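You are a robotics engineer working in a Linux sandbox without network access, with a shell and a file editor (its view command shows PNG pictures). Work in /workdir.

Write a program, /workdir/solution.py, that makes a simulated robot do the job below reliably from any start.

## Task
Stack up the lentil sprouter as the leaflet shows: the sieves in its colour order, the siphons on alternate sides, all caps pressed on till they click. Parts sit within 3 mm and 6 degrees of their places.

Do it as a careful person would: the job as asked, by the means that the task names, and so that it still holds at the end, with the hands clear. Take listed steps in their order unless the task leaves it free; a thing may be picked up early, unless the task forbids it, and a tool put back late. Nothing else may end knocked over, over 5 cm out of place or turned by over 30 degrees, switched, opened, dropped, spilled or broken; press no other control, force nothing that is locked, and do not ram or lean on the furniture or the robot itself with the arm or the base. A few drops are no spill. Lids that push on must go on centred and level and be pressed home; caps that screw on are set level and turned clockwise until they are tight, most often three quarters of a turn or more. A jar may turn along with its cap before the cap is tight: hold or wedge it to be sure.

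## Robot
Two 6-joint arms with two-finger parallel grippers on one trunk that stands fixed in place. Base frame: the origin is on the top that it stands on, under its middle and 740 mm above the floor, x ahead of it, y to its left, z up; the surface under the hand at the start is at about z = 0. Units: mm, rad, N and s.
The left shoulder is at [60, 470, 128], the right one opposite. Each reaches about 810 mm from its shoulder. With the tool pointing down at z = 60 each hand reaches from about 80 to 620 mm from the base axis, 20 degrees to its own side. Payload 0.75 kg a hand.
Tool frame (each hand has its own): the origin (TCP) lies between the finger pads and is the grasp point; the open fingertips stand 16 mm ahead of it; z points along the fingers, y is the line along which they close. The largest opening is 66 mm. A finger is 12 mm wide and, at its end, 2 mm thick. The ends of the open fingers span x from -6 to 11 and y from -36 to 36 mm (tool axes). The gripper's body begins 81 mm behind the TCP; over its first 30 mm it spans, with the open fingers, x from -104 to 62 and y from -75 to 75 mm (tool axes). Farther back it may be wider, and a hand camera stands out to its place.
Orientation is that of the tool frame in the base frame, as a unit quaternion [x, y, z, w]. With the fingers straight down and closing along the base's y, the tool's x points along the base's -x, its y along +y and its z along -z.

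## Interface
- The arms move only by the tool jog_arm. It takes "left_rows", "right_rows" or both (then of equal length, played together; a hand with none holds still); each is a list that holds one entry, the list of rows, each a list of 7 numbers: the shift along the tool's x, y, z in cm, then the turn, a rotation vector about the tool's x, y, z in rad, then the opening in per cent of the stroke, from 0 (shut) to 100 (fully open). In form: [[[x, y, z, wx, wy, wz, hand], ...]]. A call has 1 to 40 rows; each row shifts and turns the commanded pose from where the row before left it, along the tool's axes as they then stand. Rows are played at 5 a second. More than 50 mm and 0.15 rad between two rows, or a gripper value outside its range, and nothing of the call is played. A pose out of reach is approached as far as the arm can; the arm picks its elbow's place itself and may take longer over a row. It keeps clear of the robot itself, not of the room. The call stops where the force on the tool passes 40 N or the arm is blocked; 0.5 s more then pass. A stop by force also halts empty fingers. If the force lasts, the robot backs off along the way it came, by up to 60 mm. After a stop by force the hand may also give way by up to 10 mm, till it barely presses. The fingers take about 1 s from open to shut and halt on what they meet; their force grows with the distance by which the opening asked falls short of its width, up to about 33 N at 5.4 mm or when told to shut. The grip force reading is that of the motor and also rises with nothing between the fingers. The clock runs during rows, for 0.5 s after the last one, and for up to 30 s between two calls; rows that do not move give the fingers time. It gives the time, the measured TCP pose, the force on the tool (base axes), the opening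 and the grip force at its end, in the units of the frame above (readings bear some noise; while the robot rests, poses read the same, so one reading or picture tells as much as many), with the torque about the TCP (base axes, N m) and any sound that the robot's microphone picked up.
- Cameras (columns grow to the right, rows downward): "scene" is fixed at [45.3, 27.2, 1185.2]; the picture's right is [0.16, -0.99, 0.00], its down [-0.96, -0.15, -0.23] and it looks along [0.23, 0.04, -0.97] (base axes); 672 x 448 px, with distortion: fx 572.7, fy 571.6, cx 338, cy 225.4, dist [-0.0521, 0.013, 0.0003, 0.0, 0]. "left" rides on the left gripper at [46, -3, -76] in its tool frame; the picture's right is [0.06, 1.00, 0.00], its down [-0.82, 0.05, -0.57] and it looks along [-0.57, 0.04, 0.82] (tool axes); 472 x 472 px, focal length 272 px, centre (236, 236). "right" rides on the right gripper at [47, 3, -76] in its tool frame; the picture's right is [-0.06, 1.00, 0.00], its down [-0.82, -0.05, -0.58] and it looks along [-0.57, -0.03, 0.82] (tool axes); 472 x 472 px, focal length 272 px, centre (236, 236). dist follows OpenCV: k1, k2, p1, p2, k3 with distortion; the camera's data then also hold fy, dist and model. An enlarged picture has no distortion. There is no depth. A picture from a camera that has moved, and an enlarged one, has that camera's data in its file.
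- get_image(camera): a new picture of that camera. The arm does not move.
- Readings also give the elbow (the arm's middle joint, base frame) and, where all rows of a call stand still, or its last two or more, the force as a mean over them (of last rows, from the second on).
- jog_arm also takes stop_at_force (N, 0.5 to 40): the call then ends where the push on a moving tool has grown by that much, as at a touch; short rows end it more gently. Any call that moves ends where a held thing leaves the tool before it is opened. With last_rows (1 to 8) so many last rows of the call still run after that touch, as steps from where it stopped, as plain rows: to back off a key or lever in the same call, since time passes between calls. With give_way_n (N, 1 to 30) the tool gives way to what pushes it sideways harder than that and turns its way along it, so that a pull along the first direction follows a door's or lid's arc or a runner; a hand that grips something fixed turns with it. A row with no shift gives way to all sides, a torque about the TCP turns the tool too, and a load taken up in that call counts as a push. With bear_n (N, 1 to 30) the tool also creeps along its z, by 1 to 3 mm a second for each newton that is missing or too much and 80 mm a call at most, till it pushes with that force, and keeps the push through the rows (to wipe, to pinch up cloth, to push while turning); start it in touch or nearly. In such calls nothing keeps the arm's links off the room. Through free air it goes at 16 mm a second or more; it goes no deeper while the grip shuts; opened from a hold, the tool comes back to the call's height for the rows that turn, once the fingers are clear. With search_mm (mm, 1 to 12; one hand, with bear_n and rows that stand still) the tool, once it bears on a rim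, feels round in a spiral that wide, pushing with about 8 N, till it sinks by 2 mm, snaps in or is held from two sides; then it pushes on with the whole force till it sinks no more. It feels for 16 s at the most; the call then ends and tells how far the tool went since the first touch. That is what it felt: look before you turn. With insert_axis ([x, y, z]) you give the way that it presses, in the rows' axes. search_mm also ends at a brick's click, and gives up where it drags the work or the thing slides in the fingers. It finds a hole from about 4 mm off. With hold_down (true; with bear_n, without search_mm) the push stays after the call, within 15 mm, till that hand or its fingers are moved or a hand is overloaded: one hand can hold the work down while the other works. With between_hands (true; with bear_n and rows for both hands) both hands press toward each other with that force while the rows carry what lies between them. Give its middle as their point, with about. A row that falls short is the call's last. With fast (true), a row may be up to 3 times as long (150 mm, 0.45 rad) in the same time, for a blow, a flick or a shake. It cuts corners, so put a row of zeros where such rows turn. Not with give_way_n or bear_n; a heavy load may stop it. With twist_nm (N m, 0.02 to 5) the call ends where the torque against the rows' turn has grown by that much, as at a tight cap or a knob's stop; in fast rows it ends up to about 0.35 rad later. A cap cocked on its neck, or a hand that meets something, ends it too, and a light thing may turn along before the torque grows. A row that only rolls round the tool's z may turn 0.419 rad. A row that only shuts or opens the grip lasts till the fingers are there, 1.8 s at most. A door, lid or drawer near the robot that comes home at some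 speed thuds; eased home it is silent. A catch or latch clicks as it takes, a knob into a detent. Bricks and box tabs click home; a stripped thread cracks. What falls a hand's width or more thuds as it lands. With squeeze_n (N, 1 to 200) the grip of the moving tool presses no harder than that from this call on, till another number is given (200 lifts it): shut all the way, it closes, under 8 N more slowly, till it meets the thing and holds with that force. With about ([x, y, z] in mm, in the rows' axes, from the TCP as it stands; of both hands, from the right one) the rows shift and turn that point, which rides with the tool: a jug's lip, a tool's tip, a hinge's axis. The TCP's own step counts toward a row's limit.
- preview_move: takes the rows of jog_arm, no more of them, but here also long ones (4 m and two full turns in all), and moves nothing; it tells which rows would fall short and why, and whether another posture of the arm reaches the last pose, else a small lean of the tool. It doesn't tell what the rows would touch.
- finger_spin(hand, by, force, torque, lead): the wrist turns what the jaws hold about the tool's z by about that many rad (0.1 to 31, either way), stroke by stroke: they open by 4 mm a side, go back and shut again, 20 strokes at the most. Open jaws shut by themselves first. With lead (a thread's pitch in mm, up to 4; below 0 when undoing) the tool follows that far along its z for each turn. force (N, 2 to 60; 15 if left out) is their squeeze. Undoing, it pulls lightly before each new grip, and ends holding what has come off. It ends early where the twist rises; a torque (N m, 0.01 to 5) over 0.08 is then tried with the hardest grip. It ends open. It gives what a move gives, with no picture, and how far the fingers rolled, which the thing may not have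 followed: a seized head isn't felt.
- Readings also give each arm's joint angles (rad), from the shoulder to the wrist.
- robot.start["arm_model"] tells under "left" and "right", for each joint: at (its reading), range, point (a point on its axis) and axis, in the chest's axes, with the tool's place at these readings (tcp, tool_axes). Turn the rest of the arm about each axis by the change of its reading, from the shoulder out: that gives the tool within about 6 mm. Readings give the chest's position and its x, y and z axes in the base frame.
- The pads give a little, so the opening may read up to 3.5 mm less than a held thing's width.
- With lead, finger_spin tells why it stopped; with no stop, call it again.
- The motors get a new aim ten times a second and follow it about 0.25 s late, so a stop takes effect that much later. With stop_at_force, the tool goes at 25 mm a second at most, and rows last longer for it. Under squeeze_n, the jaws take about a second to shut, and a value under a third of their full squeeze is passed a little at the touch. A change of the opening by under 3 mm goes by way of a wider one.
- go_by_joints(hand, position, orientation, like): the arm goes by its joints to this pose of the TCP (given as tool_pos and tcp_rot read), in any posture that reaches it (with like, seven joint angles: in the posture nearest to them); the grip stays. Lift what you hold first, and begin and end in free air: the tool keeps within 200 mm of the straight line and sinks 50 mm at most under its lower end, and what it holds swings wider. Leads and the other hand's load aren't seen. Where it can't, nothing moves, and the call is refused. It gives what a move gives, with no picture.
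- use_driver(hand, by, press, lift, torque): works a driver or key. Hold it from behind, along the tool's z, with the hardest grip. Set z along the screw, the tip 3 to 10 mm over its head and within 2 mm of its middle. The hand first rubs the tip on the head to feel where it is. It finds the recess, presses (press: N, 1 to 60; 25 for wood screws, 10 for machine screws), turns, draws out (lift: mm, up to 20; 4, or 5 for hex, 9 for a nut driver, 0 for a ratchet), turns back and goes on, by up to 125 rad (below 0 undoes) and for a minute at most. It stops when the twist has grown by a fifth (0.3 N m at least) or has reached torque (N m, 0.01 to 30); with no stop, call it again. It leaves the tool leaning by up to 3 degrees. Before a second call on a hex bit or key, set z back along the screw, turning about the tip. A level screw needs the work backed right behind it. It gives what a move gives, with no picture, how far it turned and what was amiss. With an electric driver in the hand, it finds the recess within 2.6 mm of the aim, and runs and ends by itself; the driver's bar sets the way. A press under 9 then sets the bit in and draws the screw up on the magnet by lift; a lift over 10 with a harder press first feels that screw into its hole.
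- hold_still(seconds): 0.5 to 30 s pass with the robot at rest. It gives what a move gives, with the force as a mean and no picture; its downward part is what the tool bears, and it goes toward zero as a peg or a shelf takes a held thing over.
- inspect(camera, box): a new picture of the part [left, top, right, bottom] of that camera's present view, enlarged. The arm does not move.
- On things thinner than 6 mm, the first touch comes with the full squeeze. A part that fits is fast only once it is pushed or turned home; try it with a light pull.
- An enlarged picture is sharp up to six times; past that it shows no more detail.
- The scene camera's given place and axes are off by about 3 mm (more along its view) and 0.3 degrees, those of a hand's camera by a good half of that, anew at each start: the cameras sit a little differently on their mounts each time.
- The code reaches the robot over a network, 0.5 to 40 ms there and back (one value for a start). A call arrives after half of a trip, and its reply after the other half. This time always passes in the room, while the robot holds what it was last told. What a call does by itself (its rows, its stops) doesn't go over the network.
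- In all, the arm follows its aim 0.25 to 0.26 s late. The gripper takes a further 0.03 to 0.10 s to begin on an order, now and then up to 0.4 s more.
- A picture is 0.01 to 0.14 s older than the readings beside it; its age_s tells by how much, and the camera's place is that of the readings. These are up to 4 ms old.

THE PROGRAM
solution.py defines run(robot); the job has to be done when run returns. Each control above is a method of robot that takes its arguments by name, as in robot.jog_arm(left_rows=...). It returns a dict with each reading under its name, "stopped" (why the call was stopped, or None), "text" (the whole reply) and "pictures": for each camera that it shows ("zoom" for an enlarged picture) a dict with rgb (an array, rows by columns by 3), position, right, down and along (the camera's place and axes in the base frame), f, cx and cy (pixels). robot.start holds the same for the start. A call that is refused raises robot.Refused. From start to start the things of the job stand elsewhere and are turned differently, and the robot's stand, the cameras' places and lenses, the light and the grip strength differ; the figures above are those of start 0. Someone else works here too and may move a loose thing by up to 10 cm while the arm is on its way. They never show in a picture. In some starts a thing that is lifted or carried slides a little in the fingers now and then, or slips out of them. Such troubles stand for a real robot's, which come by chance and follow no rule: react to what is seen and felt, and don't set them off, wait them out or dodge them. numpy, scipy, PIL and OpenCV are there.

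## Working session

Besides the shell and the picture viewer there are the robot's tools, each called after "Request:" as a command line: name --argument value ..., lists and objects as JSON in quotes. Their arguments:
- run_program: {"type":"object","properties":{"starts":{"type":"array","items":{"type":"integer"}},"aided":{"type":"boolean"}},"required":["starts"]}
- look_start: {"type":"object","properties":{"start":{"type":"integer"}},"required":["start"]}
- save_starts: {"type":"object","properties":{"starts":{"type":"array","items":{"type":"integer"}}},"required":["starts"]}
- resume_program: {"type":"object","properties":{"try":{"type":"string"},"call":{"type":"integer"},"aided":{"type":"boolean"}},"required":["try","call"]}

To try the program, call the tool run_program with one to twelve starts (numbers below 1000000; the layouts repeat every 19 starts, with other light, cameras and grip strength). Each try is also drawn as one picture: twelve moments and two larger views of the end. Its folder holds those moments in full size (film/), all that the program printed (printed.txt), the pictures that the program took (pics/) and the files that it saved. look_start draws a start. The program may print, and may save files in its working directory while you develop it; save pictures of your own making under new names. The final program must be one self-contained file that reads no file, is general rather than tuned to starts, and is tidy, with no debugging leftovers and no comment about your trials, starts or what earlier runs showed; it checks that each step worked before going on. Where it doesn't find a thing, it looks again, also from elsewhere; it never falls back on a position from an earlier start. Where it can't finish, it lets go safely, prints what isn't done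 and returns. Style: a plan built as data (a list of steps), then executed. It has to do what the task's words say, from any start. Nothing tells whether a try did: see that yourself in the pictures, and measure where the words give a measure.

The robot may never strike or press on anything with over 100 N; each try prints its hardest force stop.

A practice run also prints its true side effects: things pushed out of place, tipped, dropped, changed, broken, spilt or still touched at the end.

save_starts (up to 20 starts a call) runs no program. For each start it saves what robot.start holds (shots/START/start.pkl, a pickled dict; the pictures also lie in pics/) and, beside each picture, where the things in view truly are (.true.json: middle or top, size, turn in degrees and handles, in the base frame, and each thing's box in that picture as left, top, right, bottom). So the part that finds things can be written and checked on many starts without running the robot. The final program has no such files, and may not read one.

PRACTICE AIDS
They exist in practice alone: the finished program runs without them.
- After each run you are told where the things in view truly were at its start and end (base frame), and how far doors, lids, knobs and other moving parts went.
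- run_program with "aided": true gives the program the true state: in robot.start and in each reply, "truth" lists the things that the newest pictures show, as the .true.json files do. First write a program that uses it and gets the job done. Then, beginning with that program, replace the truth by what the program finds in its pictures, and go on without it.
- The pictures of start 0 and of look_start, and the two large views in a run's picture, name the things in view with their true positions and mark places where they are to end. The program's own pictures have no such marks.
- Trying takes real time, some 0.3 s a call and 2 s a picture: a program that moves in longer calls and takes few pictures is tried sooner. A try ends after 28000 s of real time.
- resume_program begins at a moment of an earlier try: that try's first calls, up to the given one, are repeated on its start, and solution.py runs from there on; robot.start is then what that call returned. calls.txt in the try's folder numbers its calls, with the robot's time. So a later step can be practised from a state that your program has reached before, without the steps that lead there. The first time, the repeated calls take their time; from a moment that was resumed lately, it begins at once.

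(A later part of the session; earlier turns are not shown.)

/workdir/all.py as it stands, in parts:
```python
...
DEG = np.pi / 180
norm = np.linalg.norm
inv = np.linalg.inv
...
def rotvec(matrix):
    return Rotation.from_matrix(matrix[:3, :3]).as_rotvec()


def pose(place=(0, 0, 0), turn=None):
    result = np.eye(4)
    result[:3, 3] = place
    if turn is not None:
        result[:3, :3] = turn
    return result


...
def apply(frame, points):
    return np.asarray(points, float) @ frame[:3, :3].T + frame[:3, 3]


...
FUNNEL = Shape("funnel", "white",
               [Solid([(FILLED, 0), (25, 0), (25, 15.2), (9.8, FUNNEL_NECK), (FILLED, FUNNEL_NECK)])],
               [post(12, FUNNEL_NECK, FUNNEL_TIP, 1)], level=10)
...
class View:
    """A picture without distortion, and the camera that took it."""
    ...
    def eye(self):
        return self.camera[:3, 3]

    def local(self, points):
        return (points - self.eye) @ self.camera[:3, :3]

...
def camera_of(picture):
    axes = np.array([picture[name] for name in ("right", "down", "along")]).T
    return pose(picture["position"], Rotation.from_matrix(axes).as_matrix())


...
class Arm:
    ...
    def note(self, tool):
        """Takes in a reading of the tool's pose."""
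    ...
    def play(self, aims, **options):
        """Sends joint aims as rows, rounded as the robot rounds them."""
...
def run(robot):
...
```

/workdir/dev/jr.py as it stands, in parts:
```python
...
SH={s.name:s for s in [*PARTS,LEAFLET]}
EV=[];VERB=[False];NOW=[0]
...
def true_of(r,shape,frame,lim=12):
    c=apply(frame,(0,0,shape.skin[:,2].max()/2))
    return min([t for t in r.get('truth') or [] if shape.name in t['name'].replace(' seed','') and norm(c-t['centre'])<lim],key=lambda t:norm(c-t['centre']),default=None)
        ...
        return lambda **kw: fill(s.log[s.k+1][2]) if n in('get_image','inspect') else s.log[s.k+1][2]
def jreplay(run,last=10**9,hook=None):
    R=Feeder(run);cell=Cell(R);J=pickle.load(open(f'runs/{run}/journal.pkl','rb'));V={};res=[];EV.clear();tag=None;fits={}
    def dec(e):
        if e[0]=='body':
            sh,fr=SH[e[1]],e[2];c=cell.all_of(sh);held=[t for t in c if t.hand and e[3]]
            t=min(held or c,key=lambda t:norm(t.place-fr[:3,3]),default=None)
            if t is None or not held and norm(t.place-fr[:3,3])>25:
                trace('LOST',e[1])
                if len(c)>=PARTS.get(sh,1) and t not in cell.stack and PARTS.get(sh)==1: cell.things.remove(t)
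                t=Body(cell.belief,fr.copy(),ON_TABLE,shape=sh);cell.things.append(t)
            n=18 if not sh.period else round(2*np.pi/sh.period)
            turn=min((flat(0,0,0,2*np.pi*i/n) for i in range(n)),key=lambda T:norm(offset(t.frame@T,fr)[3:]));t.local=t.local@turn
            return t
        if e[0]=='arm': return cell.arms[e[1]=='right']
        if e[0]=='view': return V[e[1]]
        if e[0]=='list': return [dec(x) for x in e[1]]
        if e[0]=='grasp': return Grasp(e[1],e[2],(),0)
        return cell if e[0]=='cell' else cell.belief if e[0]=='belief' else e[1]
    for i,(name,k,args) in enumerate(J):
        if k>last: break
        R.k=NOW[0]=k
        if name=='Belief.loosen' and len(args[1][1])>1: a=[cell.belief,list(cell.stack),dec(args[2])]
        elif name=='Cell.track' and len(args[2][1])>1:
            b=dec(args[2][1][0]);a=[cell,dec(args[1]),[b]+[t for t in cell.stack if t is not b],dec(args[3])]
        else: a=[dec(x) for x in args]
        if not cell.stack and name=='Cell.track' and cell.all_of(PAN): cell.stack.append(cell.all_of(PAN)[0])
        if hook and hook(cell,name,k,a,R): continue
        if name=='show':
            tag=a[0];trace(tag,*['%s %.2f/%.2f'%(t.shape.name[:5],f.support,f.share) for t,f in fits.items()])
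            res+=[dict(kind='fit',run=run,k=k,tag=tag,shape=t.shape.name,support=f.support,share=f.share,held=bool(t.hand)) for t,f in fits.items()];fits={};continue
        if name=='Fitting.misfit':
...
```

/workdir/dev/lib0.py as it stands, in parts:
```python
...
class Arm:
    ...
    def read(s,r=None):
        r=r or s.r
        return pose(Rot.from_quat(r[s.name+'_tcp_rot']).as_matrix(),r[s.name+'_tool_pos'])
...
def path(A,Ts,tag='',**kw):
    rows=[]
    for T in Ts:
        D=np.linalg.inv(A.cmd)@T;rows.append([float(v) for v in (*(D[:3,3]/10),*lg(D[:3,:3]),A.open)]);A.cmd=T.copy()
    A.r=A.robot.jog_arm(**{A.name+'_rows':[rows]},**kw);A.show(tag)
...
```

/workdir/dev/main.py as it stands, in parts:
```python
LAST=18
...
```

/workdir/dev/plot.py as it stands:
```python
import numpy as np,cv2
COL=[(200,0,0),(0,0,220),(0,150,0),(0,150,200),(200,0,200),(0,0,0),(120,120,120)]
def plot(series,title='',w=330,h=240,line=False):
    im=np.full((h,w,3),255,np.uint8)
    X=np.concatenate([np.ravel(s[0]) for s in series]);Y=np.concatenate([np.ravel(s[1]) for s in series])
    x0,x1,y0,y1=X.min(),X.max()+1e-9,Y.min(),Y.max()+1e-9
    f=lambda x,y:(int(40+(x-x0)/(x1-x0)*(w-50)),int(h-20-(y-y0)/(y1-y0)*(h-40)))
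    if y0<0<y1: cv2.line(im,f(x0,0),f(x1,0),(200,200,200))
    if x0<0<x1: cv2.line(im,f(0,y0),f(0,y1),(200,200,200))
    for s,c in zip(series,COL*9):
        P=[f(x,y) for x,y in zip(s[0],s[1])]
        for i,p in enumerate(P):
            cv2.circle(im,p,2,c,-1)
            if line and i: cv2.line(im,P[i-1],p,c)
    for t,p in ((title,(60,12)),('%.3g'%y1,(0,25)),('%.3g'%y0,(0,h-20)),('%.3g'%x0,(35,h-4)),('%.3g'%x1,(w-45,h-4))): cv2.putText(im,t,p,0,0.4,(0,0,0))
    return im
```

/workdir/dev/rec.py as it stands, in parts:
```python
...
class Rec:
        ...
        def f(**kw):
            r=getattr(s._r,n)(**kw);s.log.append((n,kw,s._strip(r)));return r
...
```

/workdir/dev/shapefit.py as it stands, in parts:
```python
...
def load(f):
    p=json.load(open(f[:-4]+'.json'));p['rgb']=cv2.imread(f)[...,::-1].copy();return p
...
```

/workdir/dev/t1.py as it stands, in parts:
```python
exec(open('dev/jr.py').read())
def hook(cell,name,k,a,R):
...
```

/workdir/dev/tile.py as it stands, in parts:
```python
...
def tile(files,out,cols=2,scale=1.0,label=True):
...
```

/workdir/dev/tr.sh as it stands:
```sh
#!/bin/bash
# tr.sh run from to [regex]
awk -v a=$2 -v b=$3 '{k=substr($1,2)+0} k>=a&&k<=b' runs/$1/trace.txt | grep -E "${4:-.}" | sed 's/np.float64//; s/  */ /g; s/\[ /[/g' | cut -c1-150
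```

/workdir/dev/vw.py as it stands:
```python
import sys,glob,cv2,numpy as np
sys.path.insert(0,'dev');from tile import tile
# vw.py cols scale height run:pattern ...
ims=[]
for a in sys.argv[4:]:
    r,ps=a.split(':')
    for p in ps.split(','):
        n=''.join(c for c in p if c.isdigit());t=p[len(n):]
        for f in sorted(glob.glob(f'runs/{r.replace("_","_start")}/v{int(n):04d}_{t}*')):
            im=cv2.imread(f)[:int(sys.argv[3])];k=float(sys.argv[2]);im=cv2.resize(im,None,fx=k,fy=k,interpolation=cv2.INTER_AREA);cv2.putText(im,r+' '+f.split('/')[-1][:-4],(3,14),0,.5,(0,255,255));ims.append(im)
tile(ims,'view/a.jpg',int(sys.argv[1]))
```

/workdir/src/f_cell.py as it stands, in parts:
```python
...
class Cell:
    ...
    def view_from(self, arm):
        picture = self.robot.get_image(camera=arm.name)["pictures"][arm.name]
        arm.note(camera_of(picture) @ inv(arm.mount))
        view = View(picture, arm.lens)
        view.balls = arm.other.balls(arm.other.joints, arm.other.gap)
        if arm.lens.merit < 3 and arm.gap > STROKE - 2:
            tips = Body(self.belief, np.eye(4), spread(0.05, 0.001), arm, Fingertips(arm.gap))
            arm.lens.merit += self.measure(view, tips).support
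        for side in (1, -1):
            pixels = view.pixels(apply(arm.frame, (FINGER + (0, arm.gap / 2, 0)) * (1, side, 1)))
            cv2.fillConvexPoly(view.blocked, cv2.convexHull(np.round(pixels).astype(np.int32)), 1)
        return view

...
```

```bash
cd /workdir && cat > dev/t2.py <<'E'
exec(open('dev/play.py').read())
from plot import plot
ims=[]
for run in('019_start46','019_start4','019_start40'):
  L=pickle.load(open(f'runs/{run}/log.pkl','rb'))
  for a in('left','right'):
    T=lambda r:pose(r[a+'_tool_pos'],Rotation.from_quat(r[a+'_tcp_rot']).as_matrix())
    M=inv(T(L[0][2]))@camera_of(L[0][2]['pictures'][a]);D=[]
    for k,(n,kw,r) in enumerate(L):
        if a+'_tool_pos' in r: last=T(r);gap=r[a+'_finger_gap']
        if a in r['pictures']:
            d=inv(last)@camera_of(r['pictures'][a])@inv(M);D.append([k,gap,*d[:3,3],*rotvec(d)/DEG])
    D=np.array(D);ims.append(plot([(D[:,1],D[:,j]) for j in(2,3,4)],run+a,500,330))
    if run.endswith('46') and a=='left': print(D[(D[:,0]>515)&(D[:,0]<560)]);print(L[571][2]['pictures'],L[569][2]['text'][:330])
tile(ims,'view/a.jpg',2)
E
python3 dev/t2.py
```

```text
[[516.    66.2   -0.11   0.14   1.34   0.01   0.     0.04]
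 [530.    66.2    0.24   0.93   1.65  -0.02   0.06  -0.  ]
 [532.    66.2    0.11   1.15   1.65   0.1    0.09   0.01]
 [541.    48.3    2.7    2.49   0.26   0.1    0.15   0.04]
 [546.    48.3    2.6    2.57   0.52   0.1    0.09  -0.03]
 [550.    48.3    2.62   2.7    1.18   0.2    0.09   0.01]
 [553.    48.3    2.77   2.59   0.71   0.08   0.17   0.06]
 [558.    48.3    2.7    2.62   0.46   0.12   0.23   0.03]]
{'left': {'position': array([421.4,  96.9, 361.3]), 'right': array([-0.13, -0.99,  0.  ]), 'down': array([-0.94,  0.12,  0.33]), 'along': array([-0.32,  0.04, -0.95]), 'f': 271.8, 'cx': 236.0, 'cy': 236.0, 'age_s': 0.107}} time: 1072.2
left_tool_pos: [396.8, 101.5, 274.9]
left_tcp_rot: [0.986, -0.095, 0.139, 0.006]
left_force: [-6.4, 8.4, 1.1]
left_ft_torque: [-0.07, -0.15, -0.01]
left_finger_gap: 48.3
left_grip_force: 33.0
left_joint angles: [0.908, 0.396, 0.0, 0.888, -0.194, 1.653, -2.463]
left_elbow: [165.9, 336.6, 382.0]
right_tool_pos: [407.6
```

View /workdir/view/a.jpg

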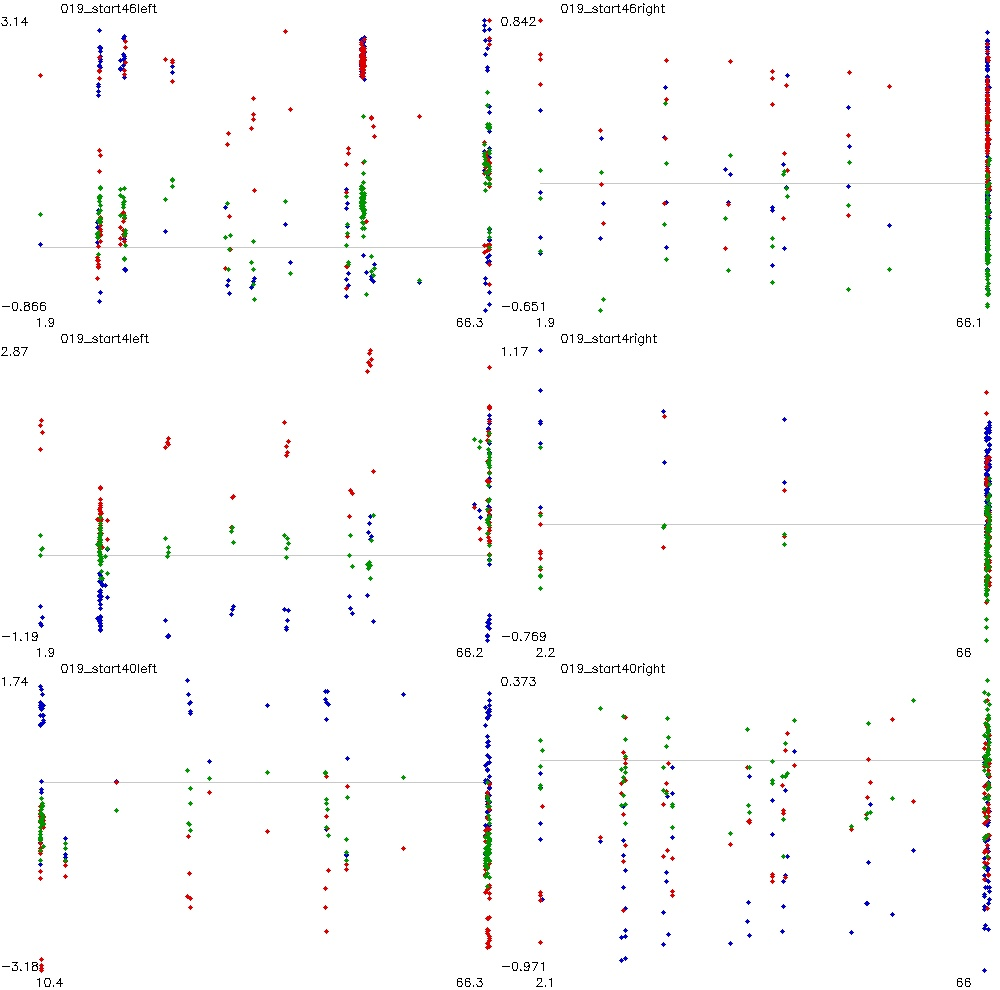

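```bash
cd /workdir && cat > dev/t2.py <<'E'
exec(open('dev/play.py').read())
for run in sorted(glob.glob('runs/019*')):
  L=pickle.load(open(f'{run}/log.pkl','rb'))
  for a in('left','right'):
    T=lambda r:pose(r[a+'_tool_pos'],Rotation.from_quat(r[a+'_tcp_rot']).as_matrix())
    X=[];Y=[];Rs=[];first=[]
    for k,(n,kw,r) in enumerate(L):
        if a+'_tool_pos' in r: last=T(r);kk=k
        if a in r['pictures']:
            C=camera_of(r['pictures'][a]);X.append(np.c_[last[:3,:3],np.eye(3)]);Y.append(C[:3,3]-last[:3,3]);Rs.append(rotvec(inv(last)@C)/DEG);first.append(k-kk==1)
    X=np.vstack(X);Y=np.ravel(Y);c=np.linalg.lstsq(X,Y,rcond=None)[0];e=(Y-X@c).reshape(-1,3);first=np.array(first)
    print(run[9:],a,c,e[first].std(0),e[~first].std(0),np.std(Rs,0))
E
python3 dev/t2.py
```

```text
start39 left [ 46.48  -2.78 -76.08  -0.01   1.78   0.34] [0.17 0.18 0.16] [0.16 0.11 0.12] [0.06 0.06 0.05]
start39 right [ 46.44   2.8  -76.06  -0.06   0.32  -0.15] [0.16 0.16 0.17] [0.18 0.14 0.16] [0.06 0.06 0.04]
start4 left [ 46.48  -2.78 -75.98   0.37  -1.33   0.39] [0.2  0.16 0.13] [0.18 0.14 0.14] [0.08 0.07 0.05]
start4 right [ 46.42   2.82 -76.05   0.12  -0.27  -0.12] [0.17 0.17 0.17] [0.16 0.17 0.22] [0.07 0.07 0.07]
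start40 left [ 46.46  -2.8  -76.1   -0.02   1.55   0.24] [0.17 0.14 0.15] [0.18 0.15 0.2 ] [0.07 0.07 0.05]
start40 right [ 46.46   2.76 -76.07  -0.07   0.33  -0.15] [0.16 0.14 0.16] [0.18 0.15 0.17] [0.08 0.08 0.05]
start41 left [ 46.44  -2.78 -76.1    0.79   1.22   0.23] [0.18 0.14 0.17] [0.21 0.19 0.17] [0.1  0.09 0.06]
start41 right [ 46.44   2.79 -76.07   0.13   0.28  -0.16] [0.15 0.18 0.18] [0.16 0.15 0.17] [0.08 0.07 0.06]
start45 left [ 46.45  -2.78 -76.08   0.29   1.67   0.32] [0.17 0.16 0.16] [0.17 0.12 0.14] [0.07 0.08 0.05]
start45 right [ 46.46   2.77 -76.06   0.01   0.33  -0.17] [0.17 0.16 0.17] [0.19 0.13 0.14] [0.07 0.06 0.05]
start46 left [ 46.45  -2.79 -76.08   0.98  -1.5    0.33] [0.2  0.17 0.16] [0.14 0.15 0.16] [0.08 0.07 0.05]
start46 right [ 46.45   2.81 -76.08   0.23  -0.23  -0.19] [0.14 0.16 0.16] [0.15 0.14 0.12] [0.1  0.07 0.06]
start47 left [ 46.48  -2.79 -76.11  -1.38  -1.23   0.3 ] [0.18 0.18 0.16] [0.17 0.13 0.15] [0.08 0.09 0.05]
start47 right [ 46.46   2.77 -75.98  -0.23  -0.31  -0.12] [0.15 0.18 0.15] [0.16 0.16 0.19] [0.09 0.09 0.07]
start48 left [ 46.44  -2.78 -76.    -0.63   1.52   0.42] [0.16 0.16 0.15] [0.16 0.18 0.14] [0.05 0.06 0.04]
start48 right [ 46.45   2.79 -76.1   -0.13   0.28  -0.18] [0.17 0.12 0.16] [0.11 0.15 0.18] [0.07 0.06 0.05]
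start55 left [ 46.48  -2.81 -76.1    1.57   0.22   0.3 ] [0.16 0.17 0.17] [0.1  0.2  0.16] [0.06 0.05 0.04]
start55 right [ 46.43   2.78 -76.07   0.29   0.08  -0.17] [0.14 0.18 0.19] [0.13 0.15 0.19] [0.05 0.06 0.05]
```

```bash
cd /workdir && python3 - <<'E'
import sys;sys.path.insert(0,'dev');from ed import *
sub('src/f_cell.py','''        picture = self.robot.get_image(camera=arm.name)["pictures"][arm.name]
        arm.note(camera_of(picture) @ inv(arm.mount))
        view = View(picture, arm.lens)
''','''        view = View(self.robot.get_image(camera=arm.name)["pictures"][arm.name], arm.lens)
''')
E
cat > dev/bench.py <<'E'
import os;os.environ['OMP_NUM_THREADS']='1';os.environ['OPENBLAS_NUM_THREADS']='1'
exec(open('dev/jr.py').read())
import multiprocessing as mp,collections
hook=None;LAST=10**9
for a in sys.argv[2:]: exec(a)
def one(run):
    cell,res,_=jreplay(run,LAST,hook)
    return run,res,collections.Counter((e[1],e[2][-5:]) for e in EV if e[1] in('moved','forget','LOST')),[a.lens.local[:3,3]-(46.45,-2.78*a.side,-76.06) for a in cell.arms]
runs=[r[5:] for p in sys.argv[1].split(',') for r in sorted(glob.glob('runs/'+p.replace('_','_start')))]
with mp.Pool(2) as p: out=p.map(one,runs,1)
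pickle.dump(out,open('/tmp/bench.pkl','wb'))
E={};F={}
for run,res,C,lens in out:
    e=np.array([r['e'] for r in res if r['kind']=='err'])
    print(run[9:],'rms %.2f'%np.sqrt((e**2).mean()),*lens,*['%s:%s %d'%(a[:2],b,n) for (a,b),n in C.items()])
    for r in res:
        key=r['shape'].split()[-1 if 'sieve' in r['shape'] else 0]
        if r['kind']=='err': E.setdefault(key,{}).setdefault(r['tag'],[]).append(r['e'])
        else: F.setdefault(key,{}).setdefault(r['tag']+'H'*r['held'],[]).append(r['support'])
for k in E: print('%-7s'%k,*['| %s %d xy %.2f/%.1f z %+.2f %.2f/%.1f'%(t,len(e),np.sqrt((e[:,:2]**2).sum(1).mean()),norm(e[:,:2],axis=1).max(),e[:,2].mean(),e[:,2].std(),abs(e[:,2]).max()) for t in('aim','touch','end') if t in E[k] for e in [np.array(E[k][t])]])
for k in F: print('%-7s'%k,*['%s %.0f/%.0f/%.0f'%(t,*100*np.percentile(s,(0,10,50))) for t,s in F[k].items()])
E
time python3 dev/bench.py '019*'
```

```text
39 rms 0.73 [ 3.17  1.43 -4.31] [-1.59 -0.01  1.88] mo:sieve 2
4 rms 6.40 [ 1.99  0.05 -4.06] [ 0.19 -1.32 -0.73] fo:n cap 16 fo:sieve 5 fo:lid 1 fo:unnel 2 fo:tray 5 fo:t cap 1 mo:p pan 2 mo:tray 8 mo:sieve 25
40 rms 1.20 [-0.51 -0.36 -0.28] [-0.37  0.85  0.14] fo:tray 1 mo:sieve 10 mo:tray 2
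41 rms 0.92 [-0.65 -0.28 -1.62] [-2.36 -0.31  1.73] mo:sieve 5 mo:n cap 1 mo:tray 2
45 rms 0.91 [0.24 1.3  1.27] [ 1.28  0.21 -1.84] mo:sieve 3 mo:tray 3
46 rms 0.87 [-0.18 -2.05 -0.81] [ 2.11  0.22 -1.34] mo:tray 2 mo:sieve 1
47 rms 1.76 [-1.98  0.48  0.43] [-2.31 -0.41  2.  ] mo:sieve 8 mo:n cap 1 fo:sieve 1 mo:tray 4 LO:tray 1
48 rms 0.92 [-0.91  1.13 -0.49] [ 0.04  0.2  -1.34] mo:sieve 3 fo:tray 1 mo:tray 1
55 rms 1.05 [-0.31  0.83 -1.01] [-0.11 -0.14  0.47] fo:lid 1 fo:sieve 1 mo:sieve 6 mo:tray 2
tray    | aim 43 xy 2.98/11.5 z -0.45 1.04/5.0 | touch 45 xy 3.41/11.7 z -0.36 1.06/5.0 | end 42 xy 2.78/10.4 z -0.46 1.45/7.1
sieve   | aim 53 xy 0.96/3.5 z +1.15 0.95/5.4 | touch 116 xy 1.34/4.5 z +1.55 1.73/9.5 | end 41 xy 1.54/4.6 z +0.94 1.11/4.5
siphon  | aim 26 xy 0.84/1.6 z -0.03 0.58/1.2 | touch 28 xy 1.05/2.3 z +0.16 0.58/1.2
lid     | aim 8 xy 0.71/1.0 z +0.34 0.34/0.8 | touch 8 xy 0.85/1.5 z +0.44 0.41/1.0 | end 8 xy 0.96/1.6 z +0.31 0.29/0.9
funnel  | aim 23 xy 0.81/1.6 z -0.69 0.39/1.8 | touch 38 xy 0.84/1.8 z -0.78 0.26/1.2 | end 8 xy 1.18/1.9 z -0.42 0.25/0.9
tray    take 0/77/91 lookH 0/46/76 touchH 28/46/78 end 45/70/85 base 85/88/94 look 56/70/82
drip    base 86/87/90 look 56/60/74
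sieve   take 0/97/100 ownH 10/65/96 lookH 28/59/78 touchH 34/58/81 end 66/73/98
siphon  take 8/93/99 ownH 85/95/100 lookH 66/78/88 touchH 55/71/92
lid     take 95/97/100 ownH 92/97/100 lookH 83/86/93 touchH 87/89/92 end 95/96/98 base 94/97/99 look 85/94/99
funnel  take 92/93/100 ownH 68/76/99 takeH 70/76/85 lookH 0/49/61 touchH 47/59/84 end 53/66/78
vent    take 94/99/100 ownH 89/94/99 lookH 39/54/90 touchH 85/89/92
real	7m31.479s
user	13m0.369s
sys	0m6.496s
```

```bash
cd /workdir && cat > dev/worst.py <<'E'
import pickle,sys,numpy as np
np.set_printoptions(precision=1,suppress=True)
for run,res,C,_ in pickle.load(open('/tmp/bench.pkl','rb')):
    print(run[9:],*['%d%s%s'%(r['k'],r['tag'][0],str(r['e']).replace('  ',' ')) for r in res if r['kind']=='err' and sys.argv[1] in r['shape'] and r['tag']!='look' and np.linalg.norm(r['e'])>float(sys.argv[2])][:8],'|',*['%d%s:%.0f'%(r['k'],r['tag'][0]+'H'*r['held'],100*r['support']) for r in res if r['kind']=='fit' and sys.argv[1] in r['shape'] and r['support']<float(sys.argv[3])][:10])
E
python3 dev/worst.py tray 2.3 0.6; python3 dev/worst.py sieve 2.6 0.6
```

```text
39 |
4 183e[-4.7 9.2 -7.1] 226a[-0.7 9. -5. ] 233t[-0.5 9. -5. ] 236e[ 0.3 8.8 -5.2] 253a[-2.9 11.2 -3.1] 261t[-2.4 11.4 -3.2] 264e[ 0.4 9.8 -0.3] | 65t:12 78lH:50 81lH:32 86tH:28 88lH:32 91lH:46 99tH:44 101lH:46 104lH:31 112tH:32
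40 | 35t:0
41 |
45 | 263l:56 287l:60 376l:59 498l:59
46 46a[ 2.1 0.8 -3. ] 54t[ 1.1 1. -3.2] 57e[ 1.  0.3 -2.8] |
47 449a[-2.1 11.3 0.2] 455t[-3.1 11.3 -0.2] 455t[-3.1 11.3 -0.2] 460a[0.6 2.3 0.6] |
48 | 296t:0
55 |
39 167t[1. 1.1 2.6] | 346tH:46
4 | 278lH:58 288tH:35 291lH:28 320oH:31 321lH:58 342oH:13 343tH:35 348oH:22 349tH:36 351oH:44
40 159a[0.1 0.4 5.4] 165t[0.4 0.8 9.5] 181t[0.8 0.8 5.1] 186t[-1.4 1.8 1.9] 186t[-1.4 1.8 1.9] 192a[-0.6 1.7 3.9] 198t[-0.6 3.7 -1.7] 371e[1.2 0.7 2.3] | 363oH:45
41 165t[0.5 0.7 3. ] 171t[1. 0.8 3.5] 174e[ 0.1 -0.  4.5] 195t[ 2. -2.1 2.8] 203e[-1.4 2.3 3.1] 364t[ 2.1 -0.8 1.8] | 195tH:47 200tH:43 364tH:49
45 209t[-0.1 -1.6 4.3] 387a[-0.6 2.5 1.6] 397t[ 0.6 -4.4 1.4] 400e[ 2. -4.1 1.3] | 204lH:56 208oH:55 376lH:56 381tH:59 384lH:48 391oH:59
46 349a[-1.  0.5 2.8] 355t[-1.4 0.7 2.9] 360t[-1.8 -0.2 5.8] 363e[-0.6 -2.4 1.7] | 345oH:48
47 166t[ 0.2 -0.2 5.8] 166t[ 0.2 -0.2 5.8] 371t[ 2. -3.1 4.2] 371t[ 2. -3.1 4.2] 377a[ 0.7 -0.9 2.5] 382t[1.1 0.7 3. ] 387t[1.1 1.4 5.8] 387t[1.1 1.4 5.8] | 172lH:59 177tH:52 259t:0 356oH:26 357lH:34 373oH:51 377lH:39 390lH:56 402tH:60
48 165t[-0.  1.5 4.6] 165t[-0.  1.5 4.6] 263t[-2.7 0.2 2. ] 266e[-1.8 -0.7 2.8] 351e[ 0.4 -0.2 2.7] | 177tH:55 338lH:59 348tH:34
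55 170t[ 0.4 -0.6 4.8] 356t[ 0.9 -1.  3.8] 356t[ 0.9 -1.  3.8] 362a[0.2 3.5 2.5] 372t[0.2 0.9 2.6] 372t[0.2 0.9 2.6] 391t[ 0.7 -0.5 4.6] 394e[2. 0.4 3.1] | 143t:22 175tH:55
```

```bash
cd /workdir; python3 dev/vw.py 3 0.55 620 019_40:156,159,165 019_47:356,357,449 019_46:43,46 019_4:78
```

```text
(no output)
```

View /workdir/view/a.jpg

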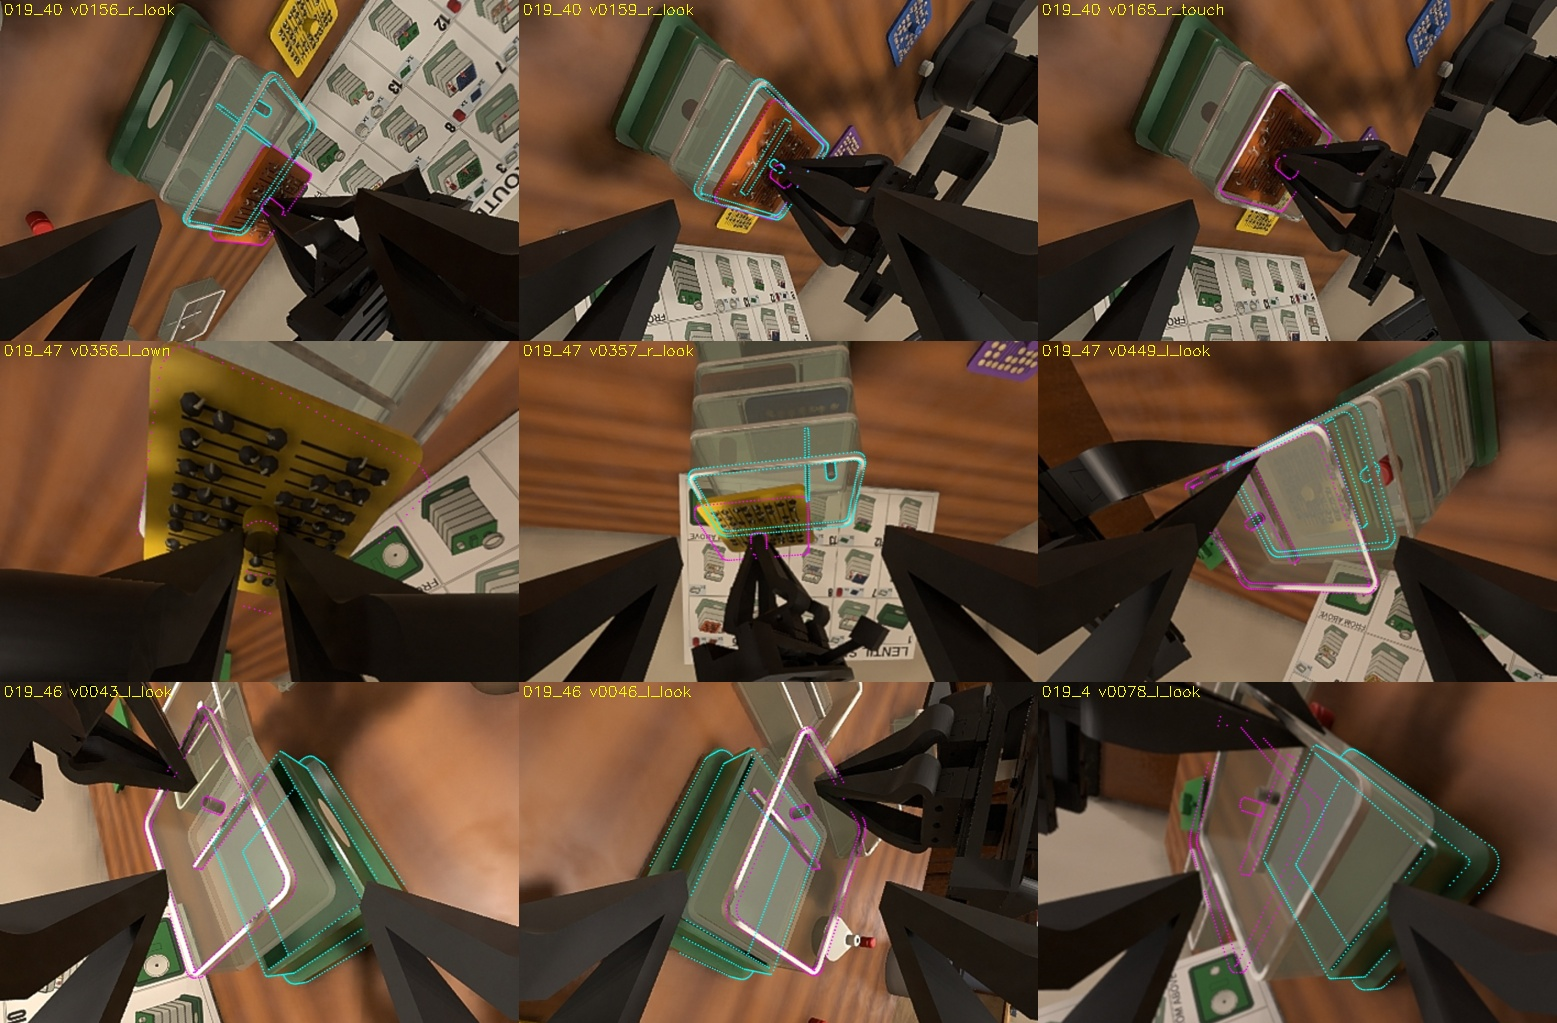

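```bash
cd /workdir && dev/tr.sh 019_start4 0 30 | cut -c1-130 | awk '{printf "%s; ", $0} END{print ""}' | cut -c1-2600; dev/tr.sh 019_start47 345 362 "misfit|gap|take|settle|own"; python3 dev/vw.py 3 0.55 800 019_4:13,15,17,19,22,24
```

```text
[5] add leaflet [612.59 197.25 142.33]; [5] [('green', np.True_), ('orange', np.False_), ('blue', np.True_), ('yellow', np.False_), ('purple', np.True_)]; [11] add blue sieve [485.65 551.1 0. ]; [11] add vent cap [277.43 372.45 0. ]; [11] add siphon cap [253.75 273.4 0. ]; [11] add siphon cap [289.2 294.55 0. ]; [11] add siphon cap [206.93 195.45 0. ]; [11] add siphon cap [272.9 155.32 0. ]; [11] add green sieve [447.22 360.95 0. ]; [11] add purple sieve [210.38 486.43 0. ]; [11] add orange sieve [169.42 132.08 0. ]; [11] add yellow sieve [467.81 234.69 0. ]; [11] add tray [349.93 -286.95 0. ]; [11] add funnel [241.52 33.94 0. ]; [11] add lid [398.88 113.99 0. ]; [13] forget siphon cap [272.83 155.28 -0. ]; [13] forget yellow sieve [467.3 234.31 -0. ]; [13] add siphon cap [290.05 179.15 0. ]; [13] add yellow sieve [473.66 249.73 0. ]; [13] stock H lid 0.81/0.74 green 0.63/1.00 yello 0.50/0.91 funne 0.12/0.38 sipho 0.00/0.00; [15] add siphon cap [350.64 -9.51 0. ]; [15] stock H; [17] forget siphon cap [254.06 272.55 -0. ]; [17] forget siphon cap [207.3 194.5 -0. ]; [17] forget orange sieve [169.78 131.21 -0. ]; [17] add orange sieve [183.8 147.72 0. ]; [17] add siphon cap [219.47 212.96 0. ]; [17] stock H orang 0.46/1.00 sipho 0.00/0.00 sipho 0.40/1.00 sipho 0.99/1.00 sipho 0.99/1.00; [19] stock H green 0.98/1.00; [22] add tray [429.56 -137.88 0. ]; [22] add tray [525.41 -128.78 0. ]; [22] add tray [303.31 -148.28 0. ]; [22] stock H; [24] forget lid [398.79 113.74 0.1 ]; [24] forget siphon cap [286.04 173.22 -0.01]; [24] forget siphon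 cap [344.53 -10.29 -0.02]; [24] forget siphon cap [220.58 210.87 -0. ]; [24] add siphon cap [299.33 137.61 0. ]; [24] add siphon cap [284.49 255.22 0. ]; [24] add drip pan [409.71 58.93 0. ]; [24] stock H tray 0.98/0.63 lid 0.17/1.00 yello 0.59/1.00 orang 0.57/0.41 sipho 0.07/1.00 sipho 0.20/1.00 sipho 0.11/1.00 sipho 0.; [26] add siphon cap [351.49 -58.39 0. ]; [26] stock H tray 0.98/0.62; [28] add lid [557.28 -355.62 0. ]; [28] stock H; [30] stock H lid 0.95/1.00; 
[345] take H yello 1.00/0.83
[347] take H yello 0.99/0.85
[349] take H yello 0.99/0.75
[350] settle [-0.99 -0.82 0.09]
[351] gap 10.4
[356] own H yello 0.25/0.53
[357] misfit [0.31 0.29 54.57 0.02 0.14 0.02] 54.7 err [2.38 -2.58 8.01] tilt 0
[360] misfit [-3.03 3.24 38.07 -2.16 -2.87 0.97] 41.2 err [-0.45 0.71 1.51] tilt 0
[362] settle [0.59 1.08 0.57]
```

View /workdir/view/a.jpg

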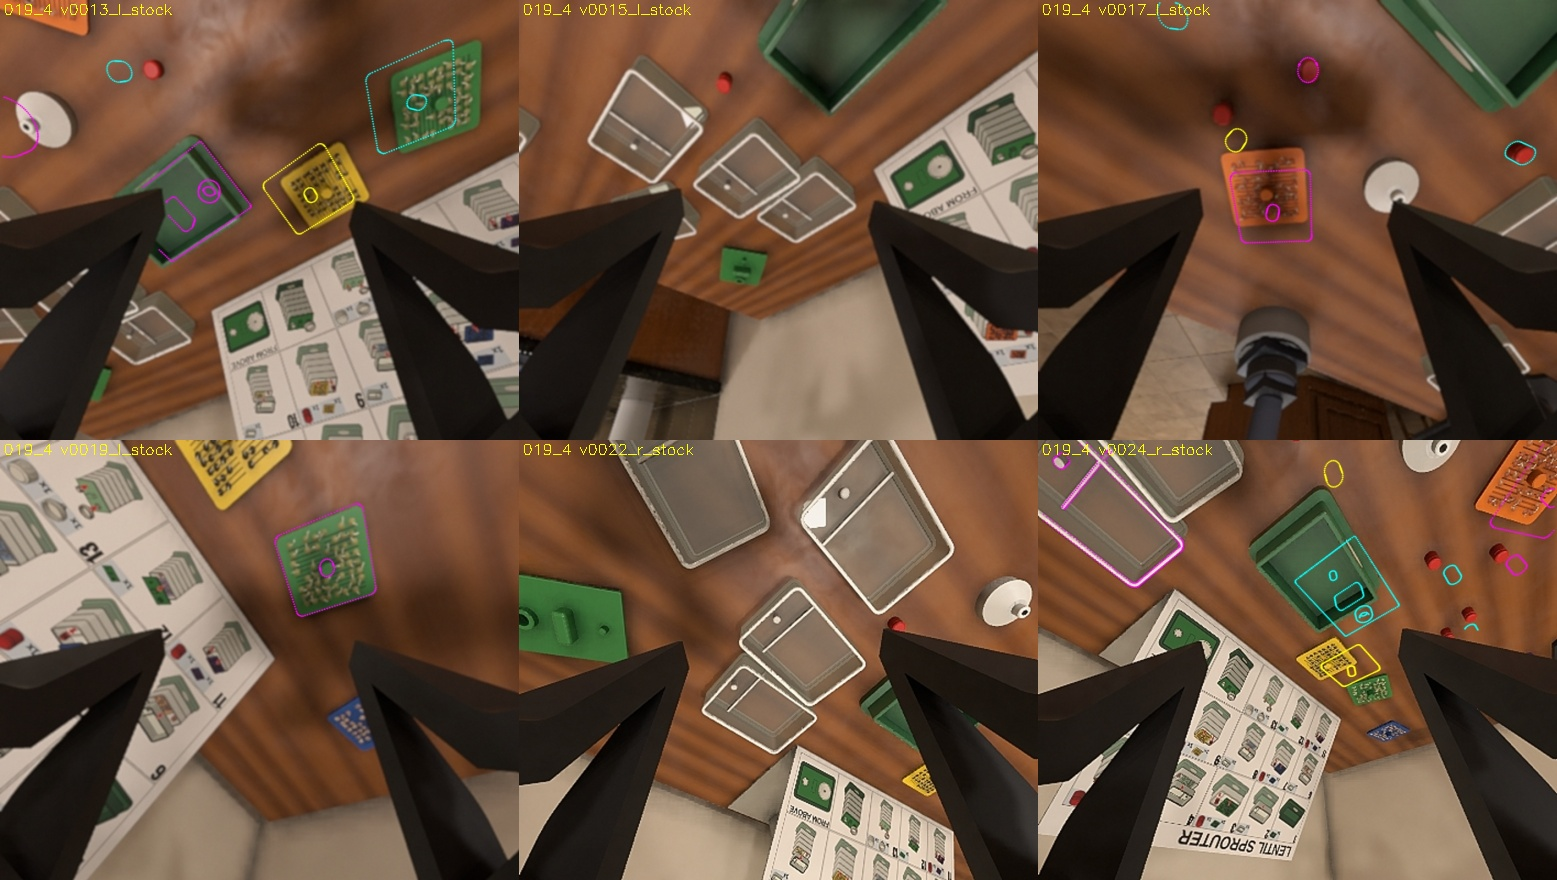

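```bash
cd /workdir && python3 - <<'E'
import sys;sys.path.insert(0,'dev');from ed import *
sub('dev/jr.py','''def jreplay(run,last=10**9,hook=None):
''','''os.makedirs('/tmp/snap',exist_ok=True)
class Pk(pickle.Pickler):
    def persistent_id(s,o): return o.name if isinstance(o,Shape) else 'robot' if isinstance(o,Feeder) else None
def jreplay(run,last=10**9,hook=None,first=0):
''')
sub('dev/jr.py','''    def dec(e):
''','''    i0=0
    if first:
        i0=max(i for i in (int(f.split('@')[1]) for f in glob.glob(f'/tmp/snap/{run}@*')) if J[i][1]<=first)
        class Un(pickle.Unpickler):
            def persistent_load(s,n): return R if n=='robot' else SH[n]
        cell=Un(open(f'/tmp/snap/{run}@{i0}','rb')).load()
    def dec(e):
''')
sub('dev/jr.py','''        if k>last: break
''','''        if k>last: break
        if i<i0: continue
        if not first and (name=='attach' or J[i-1][0]=='Belief.tie'): Pk(open(f'/tmp/snap/{run}@{i}','wb')).dump(cell)
''')
E
cat > dev/t3.py <<'E'
# slips from truth alone: thing's centre in the nominal tool frame during each hold
exec(open('dev/jr.py').read())
for run in sorted(glob.glob('runs/'+sys.argv[1]+'*')):
    L=pickle.load(open(f'{run}/log.pkl','rb'));J=pickle.load(open(f'{run}/journal.pkl','rb'));o=[]
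    for name,k,args in J:
        if name!='attach': continue
        a=args[0][1];sh=SH[args[1][1]];T=lambda r:pose(r[a+'_tool_pos'],Rotation.from_quat(r[a+'_tcp_rot']).as_matrix())
        t=true_of(L[k][2],sh,args[1][2],15)
        if not t: continue
        loc=apply(inv(T(L[k][2])),t['centre']);g=L[k][2][a+'_finger_gap'];tilt=t['tilt']
        for j in range(k+1,len(L)):
            r=L[j][2]
            if a+'_tool_pos' not in r: continue
            if r[a+'_finger_gap']>g+3: break
            c=[t for t in r.get('truth') or [] if sh.name in t['name'].replace(' seed','') and norm(apply(T(r),loc)-t['centre'])<28]
            if r[a+'_finger_gap']<g*.4: o.append(f'{j} {sh.name} OUT');break
            if c:
                d=c[0]['centre']-apply(T(r),loc)
                if abs(d[2])>4 or abs(c[0]['tilt']-tilt)>5 and sh is not FUNNEL: o.append(f"{j}(+{j-k}) {sh.name[:6]} {d.round()} t{tilt}>{c[0]['tilt']}")
                loc=apply(inv(T(r)),c[0]['centre']);tilt=c[0]['tilt']
    print(run[14:],*o,sep='; ')
E
python3 dev/t3.py 019 | sed 's/  */ /g; s/\. / /g' | cut -c1-700
```

```text
39; 313(+4) tray [-10 3 7.] t0>1; 501(+2) funnel [ 8 -6 5.] t180>90
4; 313(+41) green [ 1 -0 -2.] t6>16; 326(+54) green [-1 1 0.] t16>10; 333(+61) green [ 0 0 -1.] t12>1; 341(+69) green [-2 1 0.] t3>22; 357(+85) green [ 1 -0 0.] t22>16
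40; 243(+4) tray [ 0 -0 -6.] t1>1
41
45; 156(+4) tray [ -0 -24 -7.] t0>1; 342(+4) tray [-18 -7 -7.] t1>1; 440(+4) tray [ 3 -13 -11.] t0>0; 549(+2) funnel [12 -8 -9.] t180>91; 561(+5) funnel [ 5 8 11.] t91>3
46; 106(+12) siphon [0 0 1.] t0>6; 527(+2) funnel [-3 -3 5.] t180>90
47; 122(+4) tray [ 18 -15 -10.] t1>0; 208(+14) siphon [ 0 1 -0.] t2>19; 214(+20) siphon [-0 0 -0.] t19>8; 330(+4) tray [ 13 -18 -13.] t0>0; 355(+4) yellow [-4 -3 -5.] t0>0; 442(+1) tray [ 1 -1 -5.] t0>3; 551(+4) lid [ 8 -3 -21.] t0>1; 576(+2) funnel [ 5 7 -19.] t180>90; 588(+5) funnel [ 2 -4 5.] t90>0
48; 41(+4) tray [ 0 3 -4.] t0>1; 94(+4) siphon [-7 23 -3.] t0>9; 95(+5) siphon [ 7 -1 2.] t9>0; 278(+4) siphon [10 13 -5.] t0>1; 410(+4) tray [-12 5 16.] t1>44; 411(+5) tray [13 6 7.] t44>1; 436(+4) purple [ 6 11 -5.] t0>1; 508(+5) lid [ 10 16 -19.] t0>0; 531(+2) funnel [-17 7 -16.] t180>90; 544(+6) funnel [ 6 9 -8.] t90>1
55; 158(+4) orange [-7 9 1.] t0>11; 159(+5) orange [1 2 1.] t11>1; 282(+4) siphon [12 3 -9.] t0>0; 310(+4) tray [4 5 4.] t1>1; 409(+5) siphon [ 7 4 -7.] t0>0; 449(+4) tray [-0 6 7.] t3>2; 472(+4) purple [ 13 10 -11.] t0>0; 569(+2) funnel [-7 5 5.] t179>90
```

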